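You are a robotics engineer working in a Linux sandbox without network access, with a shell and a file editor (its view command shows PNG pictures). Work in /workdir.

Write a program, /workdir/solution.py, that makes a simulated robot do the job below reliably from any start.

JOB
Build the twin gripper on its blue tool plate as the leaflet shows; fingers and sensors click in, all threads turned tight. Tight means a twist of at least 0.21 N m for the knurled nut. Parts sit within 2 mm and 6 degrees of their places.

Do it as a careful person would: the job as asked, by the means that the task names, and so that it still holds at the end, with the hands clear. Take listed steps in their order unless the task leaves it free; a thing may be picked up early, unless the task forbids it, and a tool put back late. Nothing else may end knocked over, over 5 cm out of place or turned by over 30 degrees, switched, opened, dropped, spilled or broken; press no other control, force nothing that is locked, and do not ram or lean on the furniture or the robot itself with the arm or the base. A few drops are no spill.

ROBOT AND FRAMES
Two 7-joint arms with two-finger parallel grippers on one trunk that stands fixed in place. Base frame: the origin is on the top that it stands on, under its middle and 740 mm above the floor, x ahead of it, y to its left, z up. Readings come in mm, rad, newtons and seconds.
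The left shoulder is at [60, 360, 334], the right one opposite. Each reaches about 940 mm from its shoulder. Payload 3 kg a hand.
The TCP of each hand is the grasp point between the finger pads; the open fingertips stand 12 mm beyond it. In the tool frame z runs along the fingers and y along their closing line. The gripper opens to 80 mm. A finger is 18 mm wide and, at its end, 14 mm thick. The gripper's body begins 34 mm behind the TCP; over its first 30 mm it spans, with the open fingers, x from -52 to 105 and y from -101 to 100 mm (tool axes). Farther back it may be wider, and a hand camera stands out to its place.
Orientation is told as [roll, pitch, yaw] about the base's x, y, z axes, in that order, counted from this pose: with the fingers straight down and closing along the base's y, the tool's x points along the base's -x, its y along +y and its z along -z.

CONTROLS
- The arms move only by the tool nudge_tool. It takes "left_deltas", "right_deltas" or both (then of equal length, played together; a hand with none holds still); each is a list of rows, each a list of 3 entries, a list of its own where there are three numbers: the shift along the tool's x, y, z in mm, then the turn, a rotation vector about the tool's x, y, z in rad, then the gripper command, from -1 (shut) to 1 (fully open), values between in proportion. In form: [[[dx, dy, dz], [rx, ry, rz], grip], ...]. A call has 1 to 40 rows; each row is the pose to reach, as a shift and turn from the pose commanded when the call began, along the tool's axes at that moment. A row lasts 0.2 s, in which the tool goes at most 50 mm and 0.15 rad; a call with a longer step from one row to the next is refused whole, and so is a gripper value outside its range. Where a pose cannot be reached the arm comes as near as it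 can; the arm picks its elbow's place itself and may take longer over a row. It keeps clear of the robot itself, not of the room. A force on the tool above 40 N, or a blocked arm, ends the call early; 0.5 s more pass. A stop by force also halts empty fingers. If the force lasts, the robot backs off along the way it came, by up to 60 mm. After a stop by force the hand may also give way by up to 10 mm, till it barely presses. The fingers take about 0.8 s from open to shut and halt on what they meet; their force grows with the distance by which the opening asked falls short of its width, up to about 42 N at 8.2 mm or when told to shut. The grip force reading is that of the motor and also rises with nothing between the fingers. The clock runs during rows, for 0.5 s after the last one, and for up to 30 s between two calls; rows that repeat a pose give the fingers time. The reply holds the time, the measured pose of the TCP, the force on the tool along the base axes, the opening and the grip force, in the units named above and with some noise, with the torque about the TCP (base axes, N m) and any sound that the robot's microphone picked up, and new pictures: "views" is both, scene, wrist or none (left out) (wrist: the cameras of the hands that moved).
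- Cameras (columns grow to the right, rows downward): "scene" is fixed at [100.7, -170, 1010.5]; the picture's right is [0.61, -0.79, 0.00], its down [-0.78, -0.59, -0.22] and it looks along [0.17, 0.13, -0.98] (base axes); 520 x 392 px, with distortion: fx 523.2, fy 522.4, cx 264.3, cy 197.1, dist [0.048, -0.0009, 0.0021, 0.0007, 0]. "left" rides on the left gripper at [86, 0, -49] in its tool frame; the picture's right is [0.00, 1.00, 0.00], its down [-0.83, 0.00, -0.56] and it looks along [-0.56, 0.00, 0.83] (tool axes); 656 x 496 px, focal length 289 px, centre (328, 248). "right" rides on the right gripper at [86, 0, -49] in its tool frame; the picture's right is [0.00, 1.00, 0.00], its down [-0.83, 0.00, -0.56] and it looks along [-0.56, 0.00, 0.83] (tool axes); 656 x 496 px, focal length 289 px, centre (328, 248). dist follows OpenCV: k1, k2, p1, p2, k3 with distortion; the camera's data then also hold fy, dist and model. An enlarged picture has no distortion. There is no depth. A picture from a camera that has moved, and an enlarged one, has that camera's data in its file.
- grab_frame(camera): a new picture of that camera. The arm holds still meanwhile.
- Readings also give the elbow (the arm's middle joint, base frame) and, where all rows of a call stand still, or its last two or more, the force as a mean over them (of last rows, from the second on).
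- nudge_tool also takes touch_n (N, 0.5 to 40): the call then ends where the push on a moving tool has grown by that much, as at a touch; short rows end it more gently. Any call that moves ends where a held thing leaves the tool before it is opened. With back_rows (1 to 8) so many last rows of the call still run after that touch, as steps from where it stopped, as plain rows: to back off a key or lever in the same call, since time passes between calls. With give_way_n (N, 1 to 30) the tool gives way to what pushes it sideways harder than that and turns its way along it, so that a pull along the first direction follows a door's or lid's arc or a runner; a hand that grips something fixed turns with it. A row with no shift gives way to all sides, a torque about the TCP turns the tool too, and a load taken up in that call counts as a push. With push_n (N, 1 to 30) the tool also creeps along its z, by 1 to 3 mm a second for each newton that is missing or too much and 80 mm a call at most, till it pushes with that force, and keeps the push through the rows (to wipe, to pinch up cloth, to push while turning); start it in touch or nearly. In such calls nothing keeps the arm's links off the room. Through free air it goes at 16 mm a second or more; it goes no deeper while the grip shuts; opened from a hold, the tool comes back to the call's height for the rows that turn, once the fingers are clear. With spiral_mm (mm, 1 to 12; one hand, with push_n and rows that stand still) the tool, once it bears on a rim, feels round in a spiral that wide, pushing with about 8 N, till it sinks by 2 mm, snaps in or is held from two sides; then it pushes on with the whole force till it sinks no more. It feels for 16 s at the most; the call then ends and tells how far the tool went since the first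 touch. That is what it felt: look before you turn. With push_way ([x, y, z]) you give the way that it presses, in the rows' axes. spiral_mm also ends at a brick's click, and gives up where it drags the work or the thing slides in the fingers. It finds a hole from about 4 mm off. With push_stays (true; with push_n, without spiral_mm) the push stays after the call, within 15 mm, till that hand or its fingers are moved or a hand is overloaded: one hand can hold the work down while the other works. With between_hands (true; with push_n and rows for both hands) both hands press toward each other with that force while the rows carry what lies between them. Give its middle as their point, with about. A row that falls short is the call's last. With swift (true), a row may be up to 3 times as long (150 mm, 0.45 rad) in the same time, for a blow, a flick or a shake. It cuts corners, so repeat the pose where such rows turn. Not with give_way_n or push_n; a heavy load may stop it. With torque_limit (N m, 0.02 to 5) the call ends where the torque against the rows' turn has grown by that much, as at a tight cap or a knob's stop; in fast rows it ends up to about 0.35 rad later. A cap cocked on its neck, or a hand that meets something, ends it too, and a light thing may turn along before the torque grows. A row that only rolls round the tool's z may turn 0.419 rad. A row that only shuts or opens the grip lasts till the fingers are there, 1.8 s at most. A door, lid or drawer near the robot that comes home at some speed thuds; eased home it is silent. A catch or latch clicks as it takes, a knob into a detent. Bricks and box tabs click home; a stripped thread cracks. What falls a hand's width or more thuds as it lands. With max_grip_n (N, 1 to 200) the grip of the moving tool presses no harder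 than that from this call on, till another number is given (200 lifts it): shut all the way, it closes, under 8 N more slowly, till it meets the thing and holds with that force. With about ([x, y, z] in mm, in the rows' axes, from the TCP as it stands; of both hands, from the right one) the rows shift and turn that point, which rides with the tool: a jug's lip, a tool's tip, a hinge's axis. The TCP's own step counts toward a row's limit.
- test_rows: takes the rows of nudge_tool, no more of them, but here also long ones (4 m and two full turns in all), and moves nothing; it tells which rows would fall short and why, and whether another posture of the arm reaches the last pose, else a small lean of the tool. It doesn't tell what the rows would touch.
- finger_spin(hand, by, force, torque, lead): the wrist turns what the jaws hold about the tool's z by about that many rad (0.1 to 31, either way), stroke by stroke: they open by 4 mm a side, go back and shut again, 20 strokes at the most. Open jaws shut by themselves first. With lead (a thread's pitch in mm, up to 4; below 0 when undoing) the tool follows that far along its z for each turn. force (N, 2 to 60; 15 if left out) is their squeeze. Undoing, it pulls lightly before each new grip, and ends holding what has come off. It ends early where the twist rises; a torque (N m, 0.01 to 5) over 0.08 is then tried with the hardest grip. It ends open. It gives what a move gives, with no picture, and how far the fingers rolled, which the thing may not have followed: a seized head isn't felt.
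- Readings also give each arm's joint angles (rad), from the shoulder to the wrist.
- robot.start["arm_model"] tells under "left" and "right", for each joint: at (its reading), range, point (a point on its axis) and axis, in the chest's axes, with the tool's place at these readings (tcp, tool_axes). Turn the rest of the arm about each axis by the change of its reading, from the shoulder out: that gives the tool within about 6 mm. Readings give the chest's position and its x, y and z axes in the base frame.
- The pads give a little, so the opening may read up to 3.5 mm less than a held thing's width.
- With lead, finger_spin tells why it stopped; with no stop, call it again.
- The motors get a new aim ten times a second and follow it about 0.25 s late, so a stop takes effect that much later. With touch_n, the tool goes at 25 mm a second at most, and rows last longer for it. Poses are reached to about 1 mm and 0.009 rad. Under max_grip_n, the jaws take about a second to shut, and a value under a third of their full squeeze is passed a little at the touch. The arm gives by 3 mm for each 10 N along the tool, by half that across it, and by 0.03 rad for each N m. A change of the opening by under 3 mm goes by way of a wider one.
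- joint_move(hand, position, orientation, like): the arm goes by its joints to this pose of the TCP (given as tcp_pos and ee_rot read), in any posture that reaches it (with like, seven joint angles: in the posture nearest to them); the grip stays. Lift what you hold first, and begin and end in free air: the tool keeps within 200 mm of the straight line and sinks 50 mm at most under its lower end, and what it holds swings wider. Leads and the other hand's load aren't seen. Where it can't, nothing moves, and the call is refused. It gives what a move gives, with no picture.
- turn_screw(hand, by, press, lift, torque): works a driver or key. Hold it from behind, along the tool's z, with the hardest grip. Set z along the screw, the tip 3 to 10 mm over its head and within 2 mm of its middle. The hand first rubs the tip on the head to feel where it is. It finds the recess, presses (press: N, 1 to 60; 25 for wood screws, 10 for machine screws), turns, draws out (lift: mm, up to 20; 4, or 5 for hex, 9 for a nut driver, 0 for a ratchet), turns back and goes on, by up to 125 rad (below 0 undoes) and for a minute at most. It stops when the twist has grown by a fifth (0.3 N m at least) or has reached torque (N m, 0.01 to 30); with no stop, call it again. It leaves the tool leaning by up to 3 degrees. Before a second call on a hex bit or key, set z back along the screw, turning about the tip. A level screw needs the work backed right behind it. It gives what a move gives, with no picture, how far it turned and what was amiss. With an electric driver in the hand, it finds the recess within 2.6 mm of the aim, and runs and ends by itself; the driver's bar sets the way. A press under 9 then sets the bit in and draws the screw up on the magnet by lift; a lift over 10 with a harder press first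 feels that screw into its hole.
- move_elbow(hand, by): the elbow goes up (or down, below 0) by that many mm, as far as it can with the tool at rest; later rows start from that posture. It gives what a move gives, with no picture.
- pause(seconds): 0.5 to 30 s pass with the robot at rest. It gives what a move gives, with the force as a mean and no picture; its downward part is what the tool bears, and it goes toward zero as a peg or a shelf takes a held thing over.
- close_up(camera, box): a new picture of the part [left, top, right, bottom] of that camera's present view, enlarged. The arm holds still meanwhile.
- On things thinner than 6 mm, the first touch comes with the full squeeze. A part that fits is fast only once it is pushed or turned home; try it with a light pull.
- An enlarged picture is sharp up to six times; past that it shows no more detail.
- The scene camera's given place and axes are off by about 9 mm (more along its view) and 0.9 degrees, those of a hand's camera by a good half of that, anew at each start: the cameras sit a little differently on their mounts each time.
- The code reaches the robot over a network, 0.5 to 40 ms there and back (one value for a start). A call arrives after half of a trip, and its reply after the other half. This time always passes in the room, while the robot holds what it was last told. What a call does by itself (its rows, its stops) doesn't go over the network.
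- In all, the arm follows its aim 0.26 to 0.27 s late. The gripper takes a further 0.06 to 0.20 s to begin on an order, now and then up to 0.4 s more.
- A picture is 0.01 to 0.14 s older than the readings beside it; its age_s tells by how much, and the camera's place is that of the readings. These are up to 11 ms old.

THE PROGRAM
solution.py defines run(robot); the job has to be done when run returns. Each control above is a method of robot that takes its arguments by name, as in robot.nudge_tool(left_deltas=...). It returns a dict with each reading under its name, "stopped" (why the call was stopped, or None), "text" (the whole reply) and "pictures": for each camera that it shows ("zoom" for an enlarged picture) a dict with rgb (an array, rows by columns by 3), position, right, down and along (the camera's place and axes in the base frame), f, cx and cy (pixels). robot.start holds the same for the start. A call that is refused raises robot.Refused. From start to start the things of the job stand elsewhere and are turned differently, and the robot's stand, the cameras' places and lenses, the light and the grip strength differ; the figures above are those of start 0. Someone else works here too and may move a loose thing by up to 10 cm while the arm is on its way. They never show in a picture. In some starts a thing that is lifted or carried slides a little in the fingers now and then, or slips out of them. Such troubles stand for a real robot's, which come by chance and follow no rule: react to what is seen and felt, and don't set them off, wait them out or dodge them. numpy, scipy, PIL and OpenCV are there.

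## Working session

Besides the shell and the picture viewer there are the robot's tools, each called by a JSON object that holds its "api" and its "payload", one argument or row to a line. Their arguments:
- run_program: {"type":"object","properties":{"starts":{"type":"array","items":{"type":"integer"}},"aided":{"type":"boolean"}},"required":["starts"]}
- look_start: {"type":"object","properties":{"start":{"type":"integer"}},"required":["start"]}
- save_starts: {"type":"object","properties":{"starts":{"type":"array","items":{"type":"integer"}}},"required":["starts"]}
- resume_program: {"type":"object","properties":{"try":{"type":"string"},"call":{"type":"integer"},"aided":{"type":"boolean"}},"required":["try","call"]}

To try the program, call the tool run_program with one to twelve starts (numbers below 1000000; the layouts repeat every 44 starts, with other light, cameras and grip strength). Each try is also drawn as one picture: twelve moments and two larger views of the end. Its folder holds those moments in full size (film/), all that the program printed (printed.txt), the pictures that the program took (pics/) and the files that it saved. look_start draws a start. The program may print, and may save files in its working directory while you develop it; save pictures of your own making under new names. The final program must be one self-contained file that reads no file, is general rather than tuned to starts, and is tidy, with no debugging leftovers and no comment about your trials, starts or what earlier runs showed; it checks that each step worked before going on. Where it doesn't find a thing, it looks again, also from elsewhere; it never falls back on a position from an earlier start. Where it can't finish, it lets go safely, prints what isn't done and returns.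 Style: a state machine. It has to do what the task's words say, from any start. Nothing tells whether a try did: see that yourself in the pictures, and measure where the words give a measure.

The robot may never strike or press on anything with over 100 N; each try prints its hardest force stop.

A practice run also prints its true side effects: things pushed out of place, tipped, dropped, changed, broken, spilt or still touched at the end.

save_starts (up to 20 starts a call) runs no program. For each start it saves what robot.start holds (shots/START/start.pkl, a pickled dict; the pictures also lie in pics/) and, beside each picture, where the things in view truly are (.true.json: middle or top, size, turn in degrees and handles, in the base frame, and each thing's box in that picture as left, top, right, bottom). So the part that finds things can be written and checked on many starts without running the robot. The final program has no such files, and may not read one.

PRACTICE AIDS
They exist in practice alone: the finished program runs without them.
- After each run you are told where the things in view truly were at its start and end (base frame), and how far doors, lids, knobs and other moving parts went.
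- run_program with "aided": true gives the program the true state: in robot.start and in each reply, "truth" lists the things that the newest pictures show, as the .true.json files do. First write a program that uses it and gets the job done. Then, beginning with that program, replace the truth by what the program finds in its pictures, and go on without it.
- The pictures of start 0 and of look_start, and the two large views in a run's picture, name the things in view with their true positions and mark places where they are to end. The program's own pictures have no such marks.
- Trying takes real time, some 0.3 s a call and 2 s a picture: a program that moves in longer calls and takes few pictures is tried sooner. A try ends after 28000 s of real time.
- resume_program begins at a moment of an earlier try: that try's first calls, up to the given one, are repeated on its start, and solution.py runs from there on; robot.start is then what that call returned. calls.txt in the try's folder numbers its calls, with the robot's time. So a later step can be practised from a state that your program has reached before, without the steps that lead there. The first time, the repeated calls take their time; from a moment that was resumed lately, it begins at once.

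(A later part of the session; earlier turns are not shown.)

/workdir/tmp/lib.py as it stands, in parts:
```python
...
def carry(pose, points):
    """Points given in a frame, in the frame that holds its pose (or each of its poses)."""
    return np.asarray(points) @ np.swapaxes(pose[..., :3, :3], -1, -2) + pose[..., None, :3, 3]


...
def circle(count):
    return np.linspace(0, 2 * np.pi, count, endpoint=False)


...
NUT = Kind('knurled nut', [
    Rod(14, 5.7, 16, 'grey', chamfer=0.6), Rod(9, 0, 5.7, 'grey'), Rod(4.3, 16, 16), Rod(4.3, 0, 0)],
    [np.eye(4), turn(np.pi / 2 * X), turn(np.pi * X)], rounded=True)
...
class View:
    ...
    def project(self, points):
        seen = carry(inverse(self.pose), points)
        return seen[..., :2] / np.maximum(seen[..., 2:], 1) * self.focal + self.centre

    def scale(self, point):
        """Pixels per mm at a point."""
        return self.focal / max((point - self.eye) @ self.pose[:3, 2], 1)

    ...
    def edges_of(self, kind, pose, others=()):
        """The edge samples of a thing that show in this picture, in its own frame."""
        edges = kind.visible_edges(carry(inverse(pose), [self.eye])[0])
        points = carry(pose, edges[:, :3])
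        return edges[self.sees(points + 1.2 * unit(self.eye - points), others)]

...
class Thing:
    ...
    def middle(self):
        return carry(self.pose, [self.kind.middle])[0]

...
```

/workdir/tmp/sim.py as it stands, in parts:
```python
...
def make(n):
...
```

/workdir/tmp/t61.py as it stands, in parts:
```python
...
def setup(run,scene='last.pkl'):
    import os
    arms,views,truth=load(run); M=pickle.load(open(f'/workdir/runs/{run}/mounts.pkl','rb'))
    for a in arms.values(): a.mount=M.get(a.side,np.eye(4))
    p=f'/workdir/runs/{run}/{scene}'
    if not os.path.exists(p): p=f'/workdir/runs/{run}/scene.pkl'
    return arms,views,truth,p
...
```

```bash
cd /workdir; tail -5 runs/035_start371/log.txt; cat runs/035_start371/printed.txt | tail -20; ls runs/035_start371; dmesg 2>/dev/null | tail -5; free -m; echo; grep -n -v '^==' runs/035_start392/log.txt | sed -n 1,60p | cut -c1-220
```

```text
== calibrate call 32 t=42 real=30 cpu=2
   mounts [('right', '[ 5.01  3.67 -2.42] [ 0.2 -0.5 -0.4]'), ('left', '[-0.33  1.1   2.84] [0.2 0.1 0.7]')]
== take_stock call 47 t=68 real=54 cpu=5
      seated centring bush dz 0.73 r=0.19 true [0.0, 19.0] yaw 100.0 off 260
      seated centring bush dz 7.09 r=0.28 true [0.0, 19.0] yaw 100.0 off 178
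calls.txt
film
film.png
log.txt
mounts.pkl
pics
printed.txt
solution.py
               total        used        free      shared  buff/cache   available
Mem:            3987         372        3229          13         623        3614
Swap:              0           0           0

4:   mounts [('right', '[-0.79  0.78  2.33] [-0.4 -0.3 -0.3]'), ('left', '[-2.34 -3.1  -2.17] [-0.4  0.5 -0.1]')]
6:      seated centring bush dz -1.80 r=0.24 true [0.0, 19.0] yaw 102.0 off 156
7:      seated centring bush dz 0.06 r=0.25 true [0.0, 19.0] yaw 102.0 off 256
8:   stock plate0.90 nut0.87 bush0.86 body0.85 nut0.85 vee0.85 body0.84 sensor0.83 vee0.83 bush0.83 sensor0.81 flat0.77 flat0.76 stand0.92 stand0.92 missing [] []
11:   PLAN left centring bush at [318. -25.  10.] up1.0 lean 0 w12 open 25 m0.70 q[ 1.   0.2  0.   2.5 -0.   0.4 -0.9] -> the centring bush on the left m0.42 stroke 0 cpu 26
16:      hold [-0.3 -0.3 -0.   0.   0.1  0. ] s=0.86 true-est [-0.4 -0.6  0.1] tilt 0
17:      plate d [0.3 1.2] 0.1 r=0.95
18:   mv#59  part-place [ 1.2  0.2 16.7] F [-0.3  0.4  0.9] w10.7 sq22 
19:      hold [-0.3 -0.3 -0.   0.   0.1  0. ] s=0.89 true-est [-0.  -0.9 -0.4] tilt 0
20:      plate d [-0.1 -0.3] -0.0 r=0.93
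21:   mv#61  part-place [-1.   0.6 11.8] F [ 0.2  0.3 -0.1] w10.7 sq22 
22:   mv#62 touch13.6 part-place [-0.2  0.2  0.4] F [ 0.8 -0.1  0.8] w10.7 sq22 row 22 (left): touch was asked; the commanded pose
24:   mv#64  part-place [-0.2  0.1  0.3] F [-0.8 -0.4 -0.5] w18.6 sq0 
25:   mv#65  tool [ -0.6  -0.7 -55.4  -0.3   0.4  -0.2] F [ 0.4 -0.2 -0.1] w18.6 sq0 
27:      plate d [0.1 0.1] -0.0 r=0.94
28:      seated centring bush dz 0.28 r=0.90 true [3.0, 22.0] yaw 44.0 off 1
30:   PLAN left centring bush at [279.  98.  10.] up1.0 lean 0 w12 open 25 m0.43 q[ 0.9 -0.  -0.   2.9 -0.   0.3  1.7] -> the centring bush on the right m0.42 stroke 0 cpu 10
35:      hold [-0.9 -0.2 -0.   0.   0.1  0. ] s=0.86 true-est [0.9 0.2 0.3] tilt 1
36:      plate d [-0.4 -0.2] 0.0 r=0.94
37:   mv#78  part-place [ 0.2 -0.6 17.7] F [-1.2  0.6 -0.3] w10.5 sq22 
38:      hold [-0.9 -0.2 -0.   0.   0.1  0. ] s=0.90 true-est [0.5 0.3 0.3] tilt 1
39:      plate d [0.4 0. ] -0.0 r=0.90
40:   mv#80  part-place [-0.   0.  11.6] F [ 0.1 -0.2  0.1] w10.5 sq22 
41:   mv#81 touch13.5 part-place [ 0.2 -0.3 -0.1] F [-0.4 -0.1  1.1] w10.5 sq23 row 22 (left): touch was asked; the commanded pose
43:   mv#83  part-place [-0.1  0.3 -0. ] F [ 0.   0.1 -0.4] w18.6 sq0 
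44:   mv#84  tool [  0.9  -1.3 -54.1  -0.4   0.4   0.1] F [-0.2 -1.  -0.6] w18.6 sq0 
46:      plate d [0.2 0.5] 0.2 r=0.93
47:      seated centring bush dz 0.10 r=0.90 true [3.0, 22.0] yaw 105.0 off 1
49:   PLAN left gripper body at [ 457. -194.   29.] up1.0 lean 0 w46 open 59 m0.89 q[ 1.   0.7 -0.   1.6 -0.   0.8 -1.3] -> the gripper body on the left m0.96 stroke 0 cpu 9
51:   LOST knurled nut [  94. -189.    8.] true [94.0, -189.0, 8.0] tilt 0
54:   stock plate0.93 nut0.87 body0.85 vee0.85 body0.91 sensor0.82 vee0.83 sensor0.81 flat0.77 flat0.76 nut0.89 stand0.92 stand0.92 missing [] []
57:   PLAN left gripper body at [ 458. -194.   29.] up1.0 lean 0 w46 open 59 m0.89 q[ 1.   0.7 -0.   1.6 -0.   0.8 -1.4] -> the gripper body on the left m0.96 stroke 0 cpu 9
59:   LOST knurled nut [  94. -189.    8.] true [94.0, -189.0, 8.0] tilt 0
62:   stock plate0.93 nut0.87 body0.85 vee0.85 body0.91 sensor0.81 vee0.83 sensor0.81 flat0.77 flat0.76 nut0.90 stand0.92 stand0.92 missing [] []
65:   PLAN left gripper body at [ 458. -193.   29.] up1.0 lean 0 w46 open 59 m0.89 q[ 1.   0.7 -0.   1.6 -0.   0.8 -1.4] -> the gripper body on the left m0.96 stroke 0 cpu 8
67:   LOST knurled nut [  94. -189.    8.] true [94.0, -189.0, 8.0] tilt 0
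70:   stock plate0.93 nut0.87 body0.85 vee0.85 body0.91 sensor0.83 vee0.83 sensor0.81 flat0.77 flat0.76 nut0.90 stand0.92 stand0.92 missing [] []
73:   PLAN left gripper body at [ 457. -194.   29.] up1.0 lean 0 w46 open 59 m0.89 q[ 1.   0.7 -0.   1.6 -0.   0.8 -1.4] -> the gripper body on the left m0.96 stroke 0 cpu 4
75:   LOST knurled nut [  94. -189.    8.] true [94.0, -189.0, 8.0] tilt 0
78:   stock plate0.93 nut0.87 body0.85 vee0.85 body0.91 sensor0.76 vee0.83 sensor0.81 flat0.77 flat0.76 nut0.90 stand0.92 stand0.92 missing [] []
81:   PLAN left gripper body at [ 457. -194.   29.] up1.0 lean 0 w46 open 59 m0.89 q[ 1.   0.7 -0.   1.6 -0.   0.8 -1.4] -> the gripper body on the left m0.96 stroke 0 cpu 4
83:   LOST knurled nut [  94. -189.    8.] true [94.0, -189.0, 8.0] tilt 0
86:   stock plate0.93 nut0.87 body0.85 vee0.85 body0.90 sensor0.80 vee0.83 sensor0.81 flat0.77 flat0.76 nut0.90 stand0.92 stand0.92 missing [] []
89:   PLAN left gripper body at [ 457. -194.   29.] up1.0 lean 0 w46 open 59 m0.89 q[ 1.   0.7 -0.   1.6 -0.   0.8 -1.4] -> the gripper body on the left m0.96 stroke 0 cpu 6
91:   LOST knurled nut [  94. -189.    8.] true [94.0, -189.0, 8.0] tilt 0
94:   stock plate0.93 nut0.87 body0.85 vee0.85 body0.90 sensor0.82 vee0.83 sensor0.81 flat0.77 flat0.76 nut0.89 stand0.92 stand0.92 missing [] []
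97:   PLAN left gripper body at [ 458. -194.   29.] up1.0 lean 0 w46 open 59 m0.89 q[ 1.   0.7 -0.   1.6 -0.   0.8 -1.4] -> the gripper body on the left m0.96 stroke 0 cpu 4
99:   LOST knurled nut [  94. -189.    8.] true [94.0, -189.0, 8.0] tilt 0
102:   stock plate0.93 nut0.87 body0.85 vee0.85 body0.91 sensor0.78 vee0.83 sensor0.81 flat0.77 flat0.76 nut0.90 stand0.92 stand0.92 missing [] []
105:   PLAN left gripper body at [ 457. -194.   29.] up1.0 lean 0 w46 open 59 m0.89 q[ 1.   0.7 -0.   1.6 -0.   0.8 -1.4] -> the gripper body on the left m0.96 stroke 0 cpu 3
107:   LOST knurled nut [  94. -189.    8.] true [94.0, -189.0, 8.0] tilt 0
110:   stock plate0.93 nut0.87 body0.85 vee0.85 body0.91 sensor0.78 vee0.83 sensor0.81 flat0.77 flat0.76 nut0.89 stand0.92 stand0.92 missing [] []
113:   PLAN left gripper body at [ 457. -194.   29.] up1.0 lean 0 w46 open 59 m0.89 q[ 1.   0.7 -0.   1.6 -0.   0.8 -1.4] -> the gripper body on the left m0.96 stroke 0 cpu 3
115:   LOST knurled nut [  94. -189.    8.] true [94.0, -189.0, 8.0] tilt 0
118:   stock plate0.93 nut0.87 body0.85 vee0.85 body0.91 sensor0.78 vee0.83 sensor0.81 flat0.77 flat0.76 nut0.90 stand0.92 stand0.92 missing [] []
121:   PLAN left gripper body at [ 457. -194.   29.] up1.0 lean 0 w46 open 59 m0.89 q[ 1.   0.7 -0.   1.6 -0.   0.8 -1.4] -> the gripper body on the left m0.96 stroke 0 cpu 3
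123:   LOST knurled nut [  94. -189.    8.] true [94.0, -189.0, 8.0] tilt 0
126:   stock plate0.93 nut0.87 body0.85 vee0.85 body0.91 sensor0.78 vee0.83 sensor0.81 flat0.77 flat0.76 nut0.89 stand0.92 stand0.92 missing [] []
129:   PLAN left gripper body at [ 458. -193.   29.] up1.0 lean 0 w46 open 59 m0.89 q[ 1.   0.7 -0.   1.6 -0.   0.8 -1.4] -> the gripper body on the left m0.96 stroke 0 cpu 3
131:   LOST knurled nut [  94. -189.    8.] true [94.0, -189.0, 8.0] tilt 0
```

```bash
cd /workdir && cat src/h_plan.py
```

```text
# ---------------------------------------------------------------- planning

@dataclass(eq=False)
class Grasp:
    pose: np.ndarray  # of the tool, in the part's frame
    width: float
    merit: float

    @property
    def lean(self):
        """The angle between the fingers and the part's axis."""
        return np.arccos(np.clip(-self.pose[2, 2], -1, 1))


def finger_grips(side):
    return [((4 * side, 0, 31), Y, 16, 1.0), ((4 * side, 0, 44), Y, 16, 0.8), ((4 * side, 0, 42), X, 8, 0.6),
            ((2 * side, 0, 26.5), Z, 53, 0.5)]


GRIPS = {  # a point between the pads, their closing line, the part's width there and a merit
    BUSH: [((0, 0, 15.5), X, 12, 1.0), ((0, 0, 9.5), Z, 19, 0.5)],
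    BODY: [((0, 0, 34), Y, 28, 1.0), ((0, 0, 34), X, 46, 0.9), ((0, 0, 43), Y, 28, 0.3), ((0, 0, 43), X, 46, 0.3),
           ((0, 0, 29), Z, 58, 0.5)],
    NUT: [((0, 0, 13), X, 28, 1.0), ((0, 0, 9), X, 28, 0.3), ((0, 0, 8), Z, 16, 0.5)],
    SENSOR: [((0, 0, 42), X, 14, 1.0), ((0, 0, 50), X, 14, 0.8), ((0, 0, 29), Z, 58, 0.5)],
    VEE: finger_grips(1), FLAT: finger_grips(-1)}


@functools.cache
def grasps(kind):
    """The ways to hold a part, from all round each closing line and more or less deep in the fingers."""
    found = []
    for point, axis, width, merit in GRIPS[kind]:
        approach, count = (X, 1 if kind.rounded else 12) if axis is Z else (-Z, 48)
        depths = ((7, 1.0), (9.5, 0.7), (12, 0.4), (14.3, 0.2))[:2 if axis is Z and kind in FINGERS else 4]
        for sign, angle, (back, share) in itertools.product((1,) if kind.rounded and axis is X else SIDES, circle(count), depths):
            frame = np.eye(4)
            frame[:3, :3] = np.c_[cross(sign * axis, approach), sign * axis, approach]
            pose = shift(*point) @ frame @ turn(angle * Y) @ shift(z=-back)
            points = carry(inverse(pose), kind.points)
            on_pads = points[(abs(points[:, 0]) < 8) & (abs(points[:, 2] - 2.5) < 8), 1]
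            if (min((side * on_pads > width / 2 - 1).sum() for side in SIDES) > 3
                    and not any(box.holds(points, 3).any() for box in HAND)
                    and not any(box.holds(points).any() for box in finger_boxes(width + 0.5))):
                found.append(Grasp(pose, width, merit * share))
    return found


@functools.cache
def upright_grasps(kind):
    return [grasp for grasp in grasps(kind) if grasp.lean < 0.01]


def spins(kind, pose):
    """The poses that are the same as the given one for a part of this kind."""
    return [pose @ turn(angle * Z) for angle in circle(24 if kind.rounded else 1)]


def workable(tool, opening):
    """Whether the fingers close on the level and the hand stays off the table."""
    if abs(tool[2, 1]) > 0.12 or tool[2, 2] > -0.25:
        return False
    fingers, hand = (min((box.corners @ tool[2, :3]).min() for box in boxes) + tool[2, 3]
                     for boxes in (finger_boxes(opening), HAND))
    return fingers > 1.2 and hand > 4


def squared(pose, grasp, skew):
    """The pose into which a part turns as fingers shut on it that are level and skew by an angle."""
    tool = pose @ grasp.pose
    middle = carry(tool, [7 * Z])[0]
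    to_level = np.arcsin(np.clip(tool[2, 1], -0.45, 0.45)) * unit(cross(Z, tool[:3, 1]))
    return shift(*middle) @ turn(skew * Z) @ turn(to_level) @ shift(*-middle) @ pose


def letting_go(kind, rest, grasp, leeways=(0.0, 0.14, 0.27)):
    """How to leave a part resting as given: a pose of that rest and the tilt from which it settles into it, or None."""
    for leeway in (0.0,) if kind in CLICKING and rest is kind.rests[0] else leeways:
        for pose in spins(kind, rest)[::6]:
            tilted = turn(leeway * unit(cross(Z, (pose @ grasp.pose)[:3, 2]))) @ pose
            tilted[2, 3] -= carry(tilted, kind.coarse)[:, 2].min() * (leeway > 0)
            if workable(tilted @ grasp.pose, grasp.width + 13):
                return pose, inverse(pose) @ tilted
    return None


@dataclass(eq=False)
class Pick:
    thing: Thing
    arm: Arm
    grasp: Grasp
    pose: np.ndarray   # the thing's, as the grasp sees it
    opening: float
    hover: np.ndarray  # the arm's posture above it
    merit: float


@dataclass(eq=False)
class Place:
    pose: np.ndarray      # where the part is to be
    hover: np.ndarray
    merit: float
    holder: Thing = None  # the plate or a stand; none for a place on the mat
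    slot: Slot = None     # on the plate
    stroke: float = 0.0   # how far a nut can be turned there in one go
    askew: np.ndarray = None  # on the mat: how the part is held, in that pose's frame, when it is let go

    @property
    def depth(self):
        return self.slot.depth if self.slot else 9.0


NO_MOVE = 0.0, None, None  # a move is a merit, a pick and a place


class Planner:
    """Decides which part to take next, with which arm and grasp, and where to put it."""
    HOVER = 75.0   # how far above its work an arm begins
    RELEASE = 7.0  # how far the fingers open to let go
    GOOD = 0.05    # a merit with which no better way is sought
    CRAMPED = 0.12  # the merit of a slot under which the plate had better be moved

    def __init__(self, scene, arms):
        self.scene, self.arms = scene, arms

    def picks(self, thing, relief, choice, styles=((13, 0, 1.0), (8, 0, 0.7))):
        """The best way to take a thing for each arm and grasp, the best first.

        A style tells how much wider the fingers open, how far the thing turns as they shut, and a merit.
        """
        found, poses = {}, spins(thing.kind, thing.pose)
        alone = Relief().add(thing.points)
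        choice = [(grasp, pose) for grasp in choice for pose in poses[::1 if grasp.lean < 0.01 else 2]
                  if (pose @ grasp.pose)[2, 2] < -0.25 and abs((pose @ grasp.pose)[2, 1]) < (0.2 if thing.kind.rounded else 0.5)]
        for width, (gap, skew, share) in itertools.product({grip[2] for grip in GRIPS[thing.kind]}, styles):
            ways = [(grasp, squared(pose, grasp, skew)) for grasp, pose in choice if grasp.width == width]
            ways = [(grasp, pose) for grasp, pose in ways if width + gap <= 80 and workable(pose @ grasp.pose, width + gap)]
            tools = np.array([pose @ grasp.pose for grasp, pose in ways]).reshape(-1, 4, 4)
            clear = np.flatnonzero(alone.clearance(carry(tools, hand_points(width + max(gap, 13))), (2,)) > 1)
            for arm in self.arms:
                _, hovers, merits = arm.postures(tools[clear], relief, width + gap, self.HOVER)
                for i, hover, merit in zip(clear, hovers, merits):
                    grasp, pose = ways[i]
                    merit *= share * grasp.merit * tools[i, 2, 2] ** 2 * (1 - 0.02 * abs(hover[6] + 0.8))
                    if merit > (found[arm, grasp].merit if (arm, grasp) in found else 0):
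                        found[arm, grasp] = Pick(thing, arm, grasp, pose, width + gap, hover, merit)
        return sorted(found.values(), key=lambda pick: -pick.merit)

    def fitting(self, arm, grasp, slot, relief):
        """The best way to put a held part into its slot, or None."""
        plate, poses = self.scene.plate, np.array(spins(slot.kind, self.scene.seat(slot)))
        low, hovers, merits = arm.postures(poses @ grasp.pose, relief, grasp.width + self.RELEASE, self.HOVER)
        strokes = np.zeros(len(poses))
        if slot.kind is NUT:
            merits, strokes = self.strokes(low, merits)
        rim = np.add([slot.place], (0, 0, slot.depth + 2))
        eyes = carry(inverse(plate.pose), (poses @ grasp.pose @ CAMERA)[:, :3, 3])
        merits = np.array([0.4 * merit if merit and plate.kind.blocks(rim, eye)[0] else merit for merit, eye in zip(merits, eyes)])
        best = merits.argmax()
        return Place(poses[best], hovers[best], merits[best], plate, slot, strokes[best]) if merits[best] > 0 else None

    def lies_on(self, thing, slot):
        """Whether a loose thing is where a slot's part has to go."""
        points = carry(inverse(self.scene.seat(slot)), thing.points)
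        return any(slot.kind.holds(points - height * Z, 2.0).any() for height in (0, 15, 30))

    @staticmethod
    def strokes(postures, merits):
        """For each of a ring of postures the merit and the angle of a clockwise stroke from there."""
        pitch = 2 * np.pi / len(merits)
        joined = abs(postures - np.roll(postures, 1, axis=0)).max(1) < 1.5 * pitch
        least, best, angles = merits, np.zeros(len(merits)), np.zeros(len(merits))
        for steps in range(1, 7):
            least = np.where(np.roll(joined, steps - 1), np.minimum(least, np.roll(merits, steps)), 0)
            value = least * (steps / 6) ** 0.8
            better = (value > best) & (steps > 1)
            best[better], angles[better] = value[better], steps * pitch
        return best, angles

    @staticmethod
    def viewpoints(arm, target, relief, tilts, ranges):
        """Postures from which a hand's camera looks at a point: each with its merit, its yaw and its range."""
        ways = list(itertools.product(circle(12), tilts, ranges))
        cameras = [shift(*target) @ turn(yaw * Z) @ DOWN @ turn(-tilt * Y) @ turn(np.pi / 2 * Z) @ shift(z=-length)
                   for yaw, tilt, length in ways]
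        joints, _, merits = arm.postures(np.array(cameras) @ inverse(CAMERA), relief, round(arm.width))
        return [(merit, posture, yaw, length) for merit, posture, (yaw, _, length), camera in zip(merits, joints, ways, cameras)
                if merit > 0 and not behind_feet([target], camera[:3, 3])[0]]

    def spots(self, relief):
        """Free places on the mat, well apart, the roomiest first."""
        x, y = Relief.places()
        free = self.scene.open_mat & (relief.widen(4) < 0)
        room = Relief.CELL * ndimage.distance_transform_edt(free)
        room[(x < 150) | (x > 480) | (from_feet(x, y) < 200)] = 0
        spots = []
        while len(spots) < 12 and room.max() > 28:
            best = np.unravel_index(room.argmax(), room.shape)
            spots.append((x[best], y[best], room[best]))
            room[np.hypot(x - x[best], y - y[best]) < 80] = 0
        return spots

    def set_downs(self, arm, grasp, kind, rest, relief, spots):
        """The best ways to set a held part down, resting as given: one for each spot, and in the finger stand."""
        way = letting_go(kind, rest, grasp)
        if not way:
            return []
        pose, askew = way
        extent = np.linalg.norm(carry(rest, kind.points)[:, :2], axis=1).max()
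        wobbly = kind in FINGERS and rest is kind.rests[0]
        choices = [([shift(x, y) @ turn(yaw * Z) @ pose for yaw in circle(12)], None,
                    min(1.0, 0.6 + room / 150) * (0.1 if wobbly else 1.0))
                   for x, y, room in spots if room > extent + 12]
        for stand in self.scene.stands:
            if wobbly and stand.kind is FINGER_STAND:
                holes = [stand.pose @ shift(x, y, 7) for x, y in HOLES]
                holes = [hole for hole in holes if relief.widen(14)[Relief.cells(hole[:3, 3])] < 18]
                choices += [([hole @ turn(side * np.pi / 2 * Z) for hole in holes], stand, 1.0) for side in SIDES if holes]
        tools = np.reshape([pose for poses, _, _ in choices for pose in poses], (-1, 4, 4)) @ askew @ grasp.pose
        _, hovers, merits = arm.postures(tools, relief, grasp.width + 13, self.HOVER)
        places, first = [], 0
        for poses, holder, share in choices:
            best = merits[first:first + len(poses)].argmax()
            places.append(Place(poses[best], hovers[first + best], share * merits[first + best], holder, askew=askew))
            first += len(poses)
        return [place for place in places if place.merit > 0]

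    def direct(self, thing, slots, relief):
        """The best way to take a part straight to one of the slots: its merit, a pick and a place."""
        best, slots = NO_MOVE, [slot for slot in slots if slot.kind is thing.kind]
        for lean, share in ((0.01, 1.0), (0.8, 0.4))[:1 if thing.kind is NUT else 2]:
            choice = [grasp for grasp in grasps(thing.kind) if grasp.lean <= lean and round(grasp.lean / 0.131) % 2 == 0]
            for pick, slot in itertools.product(self.picks(thing, relief, choice), slots):
                if share * pick.merit > best[0]:
                    place = self.fitting(pick.arm, pick.grasp, slot, relief)
                    if place and share * pick.merit * place.merit > best[0]:
                        best = share * pick.merit * place.merit, pick, place
            if best[0] > 2 * self.GOOD:
                break
        return best

    def transfers(self, thing, relief, rests, keep_free=NO_POINTS):
        """Ways to take a thing and set it down elsewhere, the best first."""
        taken = self.scene.relief().add(keep_free)
        spots = self.spots(taken)
        skewed = [(gap, sign * skew, 0.3) for gap, skew in ((17, 0.25), (22, 0.45)) for sign in SIDES]
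        for rest in rests:
            options = []
            exact, askew = ([grasp for grasp in grasps(thing.kind) if letting_go(thing.kind, rest, grasp, (leeway,))]
                            for leeway in (0.0, 0.27))
            square = self.picks(thing, relief, exact) or self.picks(thing, relief, set(askew) - set(exact))
            picks = square or self.picks(thing, relief, [grasp for grasp in askew if grasp.width < 50], skewed)
            for arm in self.arms:
                useful = [pick for pick in picks if pick.arm is arm]
                options += [(pick.merit * place.merit, pick, place) for pick in useful[:3]
                            for place in self.set_downs(arm, pick.grasp, thing.kind, rest, relief, spots)
                            if square or not place.holder]
            best = {}
            for option in sorted(options, key=lambda option: -option[0]):
                pose = option[2].pose
                best.setdefault(tuple(pose[:2, 0].round() if option[2].holder else pose[:2, 3] // 80), option)
            yield from list(best.values())[:8]

    def indirect(self, thing, slots, relief, stops):
        """The first move of a way to a slot with so many set-downs."""
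        if stops == 0:
            return self.direct(thing, slots, relief)
        best = NO_MOVE
        rests = thing.kind.rests[:1] if stops == 1 else thing.kind.rests
        for merit, pick, place in itertools.islice(self.transfers(thing, relief, rests), 10):
            if merit > best[0]:
                merit *= min(1.0, 2 * self.indirect(Thing(thing.kind, place.pose), slots, relief, stops - 1)[0])
                best = max(best, (merit, pick, place), key=lambda option: option[0])
            if best[0] > 4 * self.GOOD:
                break
        return best

    def place_for(self, arm, pick, slot, held):
        """A new place for a part that is already in the fingers: the slot if that works, else one to set it down."""
        kind, relief = pick.thing.kind, self.scene.relief()
        grasp = Grasp(inverse(held), pick.grasp.width, 1.0)
        options = [self.fitting(arm, grasp, slot, relief)] if slot else []
        for rest in kind.rests:
            if not any(options):
                options = self.set_downs(arm, grasp, kind, rest, relief, self.spots(relief))
        return max(filter(None, options), key=lambda option: option.merit, default=None)

    def reach_in(self, slot, relief):
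        """The best way to get upright fingers round a part in its slot."""
        best = NO_MOVE
        for arm, grasp in itertools.product(self.arms, upright_grasps(slot.kind)):
            place = self.fitting(arm, grasp, slot, relief) if grasp.merit > best[0] else None
            if place and grasp.merit * place.merit > best[0]:
                best = grasp.merit * place.merit, Pick(Thing(slot.kind, place.pose), arm, grasp, place.pose,
                                                       grasp.width + self.RELEASE, place.hover, place.merit), place
        return best

    def access(self, slot):
        """How well a hand gets at a slot once the parts before it are fitted, loose things aside."""
        scene = self.scene
        relief = scene.relief(slot, *scene.loose)
        for earlier in scene.slots[:scene.slots.index(slot)]:
            relief.add(carry(scene.seat(earlier), earlier.kind.points))
        return self.reach_in(slot, relief)[0]

    def plate_goals(self):
        """Poses close by to which the plate can slide, each with its track and the loose things on that."""
        scene, plate = self.scene, self.scene.plate
        fixed = scene.relief(plate, *scene.loose)
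        fixed.heights[abs(from_feet(*Relief.places()) - 90) < 11] = Relief.NOTHING  # only hands keep so far from a foot
        offsets = [(0, 0)] + [(length * np.cos(angle), length * np.sin(angle)) for length in (22, 40) for angle in circle(12)]
        for yaw, offset in itertools.product((0, -0.35, 0.35), offsets):
            way = untwist(inverse(scene.dragged) @ shift(*offset) @ turn(yaw * Z))
            track = np.vstack([carry(plate.pose @ twist(share * way), PLATE.points[::3]) for share in (0.3, 0.65, 1)])
            if fixed.clearance(track, (4,)) > 0 and scene.open_mat[Relief.cells(track)].all():
                swept = Relief().add(track)
                yield plate.pose @ twist(way), track, [thing for thing in scene.loose if swept.clearance(thing.points, (6,)) < 0]

    def drag(self, handles, goal):
        """The best way to slide the plate to a pose by one of the parts on it."""
        best = NO_MOVE
        with self.scene.plate_at(goal):
            relief = self.scene.relief()
            for slot, pick in handles:
                seat = self.scene.seat(slot)
                _, (hover,), (merit,) = pick.arm.postures(seat @ pick.grasp.pose, relief, pick.opening, self.HOVER)
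                if abs(hover - pick.hover).max() < 0.8 and pick.merit * merit > best[0]:
                    best = pick.merit * merit, pick, Place(seat, hover, merit, self.scene.plate, slot)
        return best

    def shift_plate(self, due):
        """If some slots are cramped and it is time to see to them: a move toward a better place for the plate."""
        scene, best = self.scene, NO_MOVE
        access = {slot: self.access(slot) for slot in scene.slots if not slot.filled}
        if min(access.values()) > self.CRAMPED or any(access[slot] > self.CRAMPED for slot in due if slot.kind not in CLICKING):
            return best

        def ease(slot, merit):  # a nut can only be turned from straight above
            return np.clip(merit / (2 * self.CRAMPED), 0.003 if slot.kind is NUT else 0.1, 1)

        handles = [(slot, pick) for slot in scene.slots if slot.filled and slot.kind is BODY
                   for pick in self.picks(Thing(BODY, scene.seat(slot)), scene.relief(), upright_grasps(BODY))]
        to_beat = 2.5 * np.prod([ease(*item) for item in access.items()])
        for goal, track, in_way in self.plate_goals() if handles else ():
            value = 0.3 ** len(in_way)
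            with scene.plate_at(goal):
                for slot in sorted(access, key=access.get):
                    value *= ease(slot, self.access(slot)) if value > to_beat else 0
            move = self.drag(handles, goal) if value > to_beat else NO_MOVE
            if move[1] and in_way:
                move = self.move_aside(in_way[0], track)
            if move[1]:
                best, to_beat = move, 1.15 * value
        return best

    def move_aside(self, thing, keep_free, depth=2):
        """The best way to set a thing down elsewhere, or else a move that makes way for that."""
        scene = self.scene
        for move in self.transfers(thing, scene.relief(thing), thing.kind.rests, keep_free):
            return move
        for move in self.transfers(thing, scene.relief(*scene.loose), thing.kind.rests, keep_free) if depth else ():
            return self.make_way(move, depth - 1)
        return NO_MOVE

    def make_way(self, move, depth=2):
        """A move that takes one of the loose things out of the way of the given move."""
        _, pick, place = move
        poses = np.array([pick.pose, place.pose])
        needed = np.vstack([*carry(poses @ pick.grasp.pose, hand_points(pick.opening)), carry(place.pose, pick.thing.kind.points)])
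        for thing in self.scene.loose:
            if thing is not pick.thing and Relief().add(thing.points).clearance(needed) < 4:
                move = self.move_aside(thing, needed[needed[:, 2] < 70], depth)
                if move[1]:
                    return move
        return NO_MOVE

    def rakes(self, thing, relief, leans):
        """Ways to set the shut fingertips on top of a thing, with the hand leaning sideways as given; the best first."""
        tops = carry(thing.pose, np.outer((0.27, 0.5, 0.75), thing.kind.points[:, 2].max() * Z)).round()
        tops[:, 2] = Relief().add(thing.points).widen(4)[Relief.cells(tops)]
        ways = itertools.product(np.unique(tops, axis=0), circle(24), spread(-1, 1, 0.25), leans, (-2.5, 0, 2.5))
        tools = np.array([shift(*top) @ turn(yaw * Z) @ DOWN @ shift(aside) @ turn(tilt * Y) @ turn(lean * X)
                          @ shift(9 * np.sign(tilt), -8 * np.sign(lean), -FINGERTIP) for top, yaw, tilt, lean, aside in ways])
        picks = []
        for arm in self.arms:
            _, hovers, merits = arm.postures(tools, relief, 0, self.HOVER)
            picks += [Pick(thing, arm, Grasp(inverse(thing.pose) @ tool, 0, 1.0), thing.pose, 0, hover, -tool[2, 2] * merit)
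                      for tool, hover, merit in zip(tools, hovers, merits) if merit > 0]
        return sorted(picks, key=lambda pick: -pick.merit)

    def rake(self, thing):
        """The best way to slide a thing that the fingers cannot get round to where they have more room."""
        relief, best = self.scene.relief(thing), NO_MOVE
        near, tall = (Relief.CELL * ndimage.distance_transform_edt(free)
                      for free in (self.scene.open_mat & (relief.heights < 0), relief.heights < 70))
        comfort = np.minimum(tall / 90, 1) + np.minimum(near / 60, 0.5)
        slides = [turn(angle * Z)[:3, 0] * length for angle in circle(16) for length in (30, 55)]
        for pick in self.rakes(thing, relief, (0,))[:12] + self.rakes(thing, relief, (-0.35, 0.35))[:8]:
            tool = pick.pose @ pick.grasp.pose
            start = carry(tool, [FINGERTIP * Z])[0]
            cells = Relief.cells(np.linspace(start, start + slides, 8))
            gains = comfort[cells][-1] - comfort[cells][0]
            climbs = relief.widen(8)[cells].max(0) - max(thing.points[:, 2].min() + 2, relief.widen(8)[cells][0, 0])
            _, hovers, merits = pick.arm.postures([shift(*slide) @ tool for slide in slides], relief, 0, self.HOVER)
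            for slide, gain, climb, hover, merit in zip(slides, gains, climbs, hovers, merits):
                value = gain * np.sqrt(pick.merit * merit) * (1 - abs(tool[2, 1]))
                if gain > 0.1 and climb <= 0 and abs(hover - pick.hover).max() < 0.6 and value > best[0]:
                    best = value, pick, Place(shift(*slide) @ pick.pose, hover, merit)
        return best

    def fetch(self, things, slots, without=()):
        """The best first move of one of the things toward one of the slots, with some others taken as gone."""
        best = NO_MOVE
        for stops, share in enumerate((1.0, 0.4, 0.2)):
            for thing in things:
                others = [other for other in self.scene.loose if other is not thing and other not in without]
                free = [slot for slot in slots if slot.kind is thing.kind
                        and not any(self.lies_on(other, slot) for other in others)]
                if free:
                    merit, pick, place = self.indirect(thing, free, self.scene.relief(thing, *without), stops)
                    best = max(best, (share * merit, pick, place), key=lambda option: option[0])
            if best[0] > share * self.GOOD:
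                break
        return best

    def moves(self, slots):
        """Moves that bring the job on, in the order in which they are wanted."""
        scene, started = self.scene, [slot for slot in slots if slot.started]
        yield self.shift_plate(started or slots)
        for slot in started:
            yield self.reach_in(slot, scene.relief(slot))
        slots = [slot for slot in slots if not slot.started]
        wanted = [thing for thing in scene.loose if any(slot.kind is thing.kind for slot in slots)]
        for thing in wanted:
            if sum(np.linalg.norm(thing.middle - place) < 20 for place in scene.mishaps) % 3 == 2:
                yield self.rake(thing)
            if scene.on_plate(thing):  # more parts round it would wall it in
                yield self.fetch([thing], slots)
                yield self.rake(thing)
        yield self.fetch(wanted, slots)
        for move in itertools.chain((self.reach_in(slot, scene.relief(slot, *scene.loose)) for slot in started),
                                    (self.fetch([thing], slots, scene.loose) for thing in wanted)):
            yield self.make_way(move) if move[1] else NO_MOVE
        yield from map(self.rake, wanted)

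    def next_move(self, slots):
        """A pick and a place; both None if there is no way."""
        return next((move for move in self.moves(slots) if move[1]), NO_MOVE)[1:]
```

```bash
cd /workdir && cat src/f_search.py; sed -n 49,62p runs/035_start392/log.txt | cut -c1-200
```

```text
# ---------------------------------------------------------------- finding things

FOUND, PLAIN = 0.6, 0.74  # the ratings from which a thing counts as seen, and as plainly seen


@dataclass(eq=False)
class Thing:
    kind: Kind
    pose: np.ndarray
    rating: float = 0.0

    @property
    def middle(self):
        return carry(self.pose, [self.kind.middle])[0]

    @property
    def points(self):
        return carry(self.pose, self.kind.points)

    @property
    def plain(self):
        """Whether it was clearly seen, and stands or lies squarely on the table."""
        return self.rating > PLAIN and any(abs(self.pose[2] - rest[2]).max() < 0.01 for rest in self.kind.rests)

    def overlap(self, other):
        """The share of the smaller thing that is inside the larger one."""
        if np.linalg.norm(self.middle - other.middle) > self.kind.radius + other.kind.radius:
            return 0.0
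        small, large = sorted((self, other), key=lambda thing: thing.kind.radius)
        return large.kind.holds(carry(inverse(large.pose), small.points), 0.3).mean()


def rate(kind, pose, views, others=()):
    """How well the pictures bear out a thing at a pose: about 0.8 if it is there, None if it is hidden."""
    edges = np.concatenate([view.edge_support(kind, pose, others) for view in views])
    paints = np.concatenate([view.paint_support(kind, pose, others) for view in views])
    if len(edges) < 20 or len(paints) < 4:
        return None
    return float(np.sqrt(max(edges.mean(), 0) * paints.mean()))


def refine(thing, views, others=(), freedom=(3, 3, 0, 0, 0, 0.15), reaches=(3, 2, 1.2, 1)):
    """The thing shifted and turned about its middle, within the freedom, to fit the pictures."""
    middle = thing.middle
    free = np.flatnonzero(freedom)

    def model(numbers, _=None):
        six = np.zeros(6)
        six[free] = numbers
        return shift(*middle) @ twist(six) @ shift(*-middle) @ thing.pose

    views = [view for view in views if view.sees(carry(thing.pose, thing.kind.coarse)).any()]
    if not views:
        return Thing(thing.kind, thing.pose)
    pose = model(fit(thing.kind, views, model, np.array(freedom)[free], reaches, others))
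    return Thing(thing.kind, pose, rate(thing.kind, pose, views, others) or 0.0)


def peaks(scores, least, span):
    """The cells that have the highest score within a span, the highest first."""
    cells = np.argwhere((scores == cv2.dilate(scores, np.ones((span, span), np.uint8))) & (scores > least))
    return sorted(map(tuple, cells), key=lambda cell: -scores[cell])


class Volume:
    """The mean of what several pictures show at each point of a grid above the table, but for what a relief hides."""
    LEVEL = 4.0
    LEVELS = 33
    BORDER = 56  # cells
    FULL = 16    # the whole number that stands for one in the maps

    def __init__(self, views, low, high, relief=None):
        first, last = (np.array(Relief.cells(np.array(corner))) for corner in (low, high))
        self.window = tuple(slice(a, b) for a, b in zip(first, last))
        self.places = np.dstack([place[self.window] for place in Relief.places()])
        self.shape = self.places.shape[:2]
        self.views, self.relief, self.layers = views, relief or Relief(), {}
        surface = self.relief.surface()
        self.skylines = [view.skyline(surface) for view in views]

    def near(self, point, reach):
        return Volume(self.views, point[:2] - reach, point[:2] + reach, self.relief)

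    def paint(self, name, height):
        inner = slice(self.BORDER, -self.BORDER)
        return self.layer(round(height / self.LEVEL))[PAINTS.index(name), inner, inner] / self.FULL

    def layer(self, level):
        if level not in self.layers:
            self.layers[level] = self.make_layer(level)
        return self.layers[level]

    def make_layer(self, level):
        """One map for each paint and two for the edges, with a blank border."""
        points = np.dstack([self.places, np.full(self.shape, level * self.LEVEL)])
        total, count = np.zeros(self.shape + (len(PAINTS) + 2,), np.float32), np.zeros(self.shape, np.float32)
        for view, skyline in zip(self.views, self.skylines):
            pixels = view.project(points)
            seen = cv2.erode(sample(view.free, pixels), np.ones((3, 3), np.uint8))
            seen *= np.maximum(sample(skyline, pixels), self.relief.heights[self.window]) < level * self.LEVEL + 3
            paints, edges = sample(view.paints, pixels) / np.float32(255), edge_field(sample(view.tone, pixels), 0.35)
            total += np.dstack([paints, edges]) * seen[..., None]
            count += seen
        maps = np.moveaxis(np.rint(self.FULL * total / (count[..., None] + 0.2)), -1, 0).astype(np.int16)
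        return np.pad(maps, ((0, 0), (self.BORDER,) * 2, (self.BORDER,) * 2))

    def gather(self, points, channels, weights):
        """For a thing at each place, the weighted sum of the maps at its samples."""
        cells = np.rint(points / (Relief.CELL, Relief.CELL, self.LEVEL)).astype(int)
        cells = np.clip(cells + (self.BORDER, self.BORDER, 0), 0, (2 * self.BORDER, 2 * self.BORDER, self.LEVELS - 1))
        total = np.zeros(self.shape, np.int16)
        for (i, j, level), channel, weight in zip(cells, channels, np.rint(self.FULL * weights).astype(np.int16)):
            if weight:
                total += weight * self.layer(int(level))[channel, i:i + self.shape[0], j:j + self.shape[1]]
        return total / np.float32(self.FULL ** 2)

    def match(self, pose, edges, patches):
        """For each place how well a thing with these samples would fit there."""
        points, (dx, dy, _) = carry(pose, edges[:, :3]), pose[:3, :3] @ edges[:, 3:].T
        channels = np.repeat([len(PAINTS), len(PAINTS) + 1], len(edges))
        along = self.gather(np.vstack([points, points]), channels, np.r_[dx ** 2 - dy ** 2, -2 * dx * dy])
        painted = self.gather(carry(pose, patches[:, :3]), patches[:, 6].astype(int), np.ones(len(patches)))
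        return np.maximum(along, 0) * painted / np.float32(len(edges) * len(patches))

    def candidates(self, kind, rest, count):
        """The likeliest poses for a thing that rests in the given way, by what shows of it from above."""
        upright = kind.rounded and abs(rest[2, 2]) > 0.99
        poses = [turn(yaw * Z) @ rest for yaw in circle(1 if upright else int(np.clip(kind.radius, 16, 60)) // 2 * 2)]
        eye = carry(inverse(rest), [3000 * Z])[0]
        edges, patches = kind.visible_edges(eye), kind.visible_patches(eye)
        best, best_pose = np.zeros(self.shape, np.float32), np.zeros(self.shape, np.uint8)
        for number, pose in enumerate(poses):
            scores = self.match(pose, edges[::len(edges) // 90 + 1], patches[::len(patches) // 50 + 1])
            best_pose[scores > best] = number
            np.maximum(best, scores, out=best)
        return [Thing(kind, shift(*self.places[peak]) @ poses[best_pose[peak]], np.sqrt(best[peak]))
                for peak in peaks(best, 0.04, 7)[:count]]

    def blobs(self, open_mat):
        """The places on the free mat where the pictures show something, the plainest first."""
        if open_mat is None:
            return []
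        free = (cv2.erode(open_mat.astype(np.uint8), np.ones((7, 7), np.uint8)) > 0) & (self.relief.widen(4) < 0)
        something = cv2.GaussianBlur(self.paint('not mat', 4) * free[self.window], (0, 0), 2.5)
        return [self.places[peak] for peak in peaks(something, 0.25, 21)[:5]]
   PLAN left gripper body at [ 457. -194.   29.] up1.0 lean 0 w46 open 59 m0.89 q[ 1.   0.7 -0.   1.6 -0.   0.8 -1.3] -> the gripper body on the left m0.96 stroke 0 cpu 9
== approach call 86 t=197 real=784 cpu=113
   LOST knurled nut [  94. -189.    8.] true [94.0, -189.0, 8.0] tilt 0
== choose call 89 t=203 real=787 cpu=114
== find call 89 t=203 real=787 cpu=114
   stock plate0.93 nut0.87 body0.85 vee0.85 body0.91 sensor0.82 vee0.83 sensor0.81 flat0.77 flat0.76 nut0.89 stand0.92 stand0.92 missing [] []
== confirm call 99 t=222 real=800 cpu=115
== choose call 99 t=222 real=800 cpu=115
   PLAN left gripper body at [ 458. -194.   29.] up1.0 lean 0 w46 open 59 m0.89 q[ 1.   0.7 -0.   1.6 -0.   0.8 -1.4] -> the gripper body on the left m0.96 stroke 0 cpu 9
== approach call 99 t=222 real=809 cpu=118
   LOST knurled nut [  94. -189.    8.] true [94.0, -189.0, 8.0] tilt 0
== choose call 105 t=238 real=817 cpu=119
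== find call 105 t=238 real=817 cpu=119
   stock plate0.93 nut0.87 body0.85 vee0.85 body0.91 sensor0.81 vee0.83 sensor0.81 flat0.77 flat0.76 nut0.90 stand0.92 stand0.92 missing [] []
```

```bash
cd /workdir/tmp && cat data.py | head -60; cat > t96.py <<'E'
from t61 import *
arms,views,truth,p=setup('035_start392'); _,S=make(p)
v=[v for v in views if v.tag=='approach'][2]
nut=min((t for t in S.loose if t.kind is NUT),key=lambda t:t.middle[0])
print(v.n,v.eye,v.scale(nut.middle),v.project([nut.middle]))
im=v.rgb.copy()
for t in S.things:
    for q in v.project(carry(t.pose,v.edges_of(t.kind,t.pose)[:,:3])): cv2.circle(im,tuple(q.astype(int)),0,(255,0,0),-1)
cv2.imwrite('a.png',cv2.resize(im[...,::-1],None,fx=1.4,fy=1.4))
E
python t96.py
```

```text
import sys,pickle,glob,time; sys.path.insert(0,'/workdir')
import numpy as np,cv2
src=''.join(open(f).read() for f in sorted(glob.glob('/workdir/src/*.py')))
open('/workdir/tmp/lib.py','w').write(src)
from lib import *
np.set_printoptions(suppress=True, precision=2, linewidth=200)
KINDS_BY_NAME={k.name:k for k in (PLATE,BUSH,BODY,NUT,SENSOR,VEE,FLAT)}
class Fake:
    Refused=Exception
def load(path):
    log=pickle.load(open(f'/workdir/runs/{path}/log.pkl','rb'))
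    f=Fake(); f.start=log[0][2]; arms={s:Arm(f,s) for s in('left','right')}; arms['left'].other,arms['right'].other=arms['right'],arms['left']
    views=[];T={}
    for i,(name,kw,r,tag) in enumerate(log):
        if not isinstance(r,dict): continue
        for t in r.get('truth') or []: T[t['name'],tuple(t['centre'])]=t
        if 'left_tcp_pos' in r:
            for a in arms.values(): a.read(r)
        if name in('grab_frame','close_up'):
            p=dict(list(r['pictures'].values())[0]); p['rgb']=cv2.imdecode(np.frombuffer(p['rgb'],np.uint8),1)
            v=View(p,arms[kw['camera']]); v.tag=tag; v.truth=r.get('truth'); v.n=i; views.append(v)
    return arms,views,list(T.values())
def true_pose(t):
    k=KINDS_BY_NAME[t['name']]
    return shift(t['centre'][0],t['centre'][1],t['foot_top_z'][0])@turn(np.radians(t['yaw'])*Z)@k.rests[0]
def overlay(v,items,at=None,size=None,out=240,others=()):
    im=v.rgb[:,:,::-1]
    if at is None: M=np.array([[1,0,0],[0,1,0.]]); dim=(656,496)
    else:
        u=v.project([at])[0]; s=out/(size*v.scale(np.array(at))); M=np.array([[s,0,out/2-s*u[0]],[0,s,out/2-s*u[1]]]); dim=(out,out)
    im=cv2.warpAffine(im,M,dim,flags=cv2.INTER_CUBIC)
    for k,pose in items:
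        e=v.edges_of(k,pose,others)
        for u in v.project(carry(pose,e[:,:3]))@M[:,:2].T+M[:,2]: cv2.circle(im,tuple((u*16).round().astype(int)),10,(255,0,255),-1,cv2.LINE_AA,4)
    return im[::-1,::-1].copy()
def sheet(ims,cols,name='/workdir/tmp/a.png'):
    ims=list(ims)+[ims[0]*0]*(-len(ims)%cols)
    cv2.imwrite(name,np.vstack([np.hstack(ims[i:i+cols]) for i in range(0,len(ims),cols)]))
SETS=['013_start0','013_start30']+[f'014_start{s}' for s in (19,21,38,12,4,40,47,13,16,46)]
88 [ 499.52 -147.24  165.46] 0.9505265352092301 [[ 73.88 404.5 ]]
```

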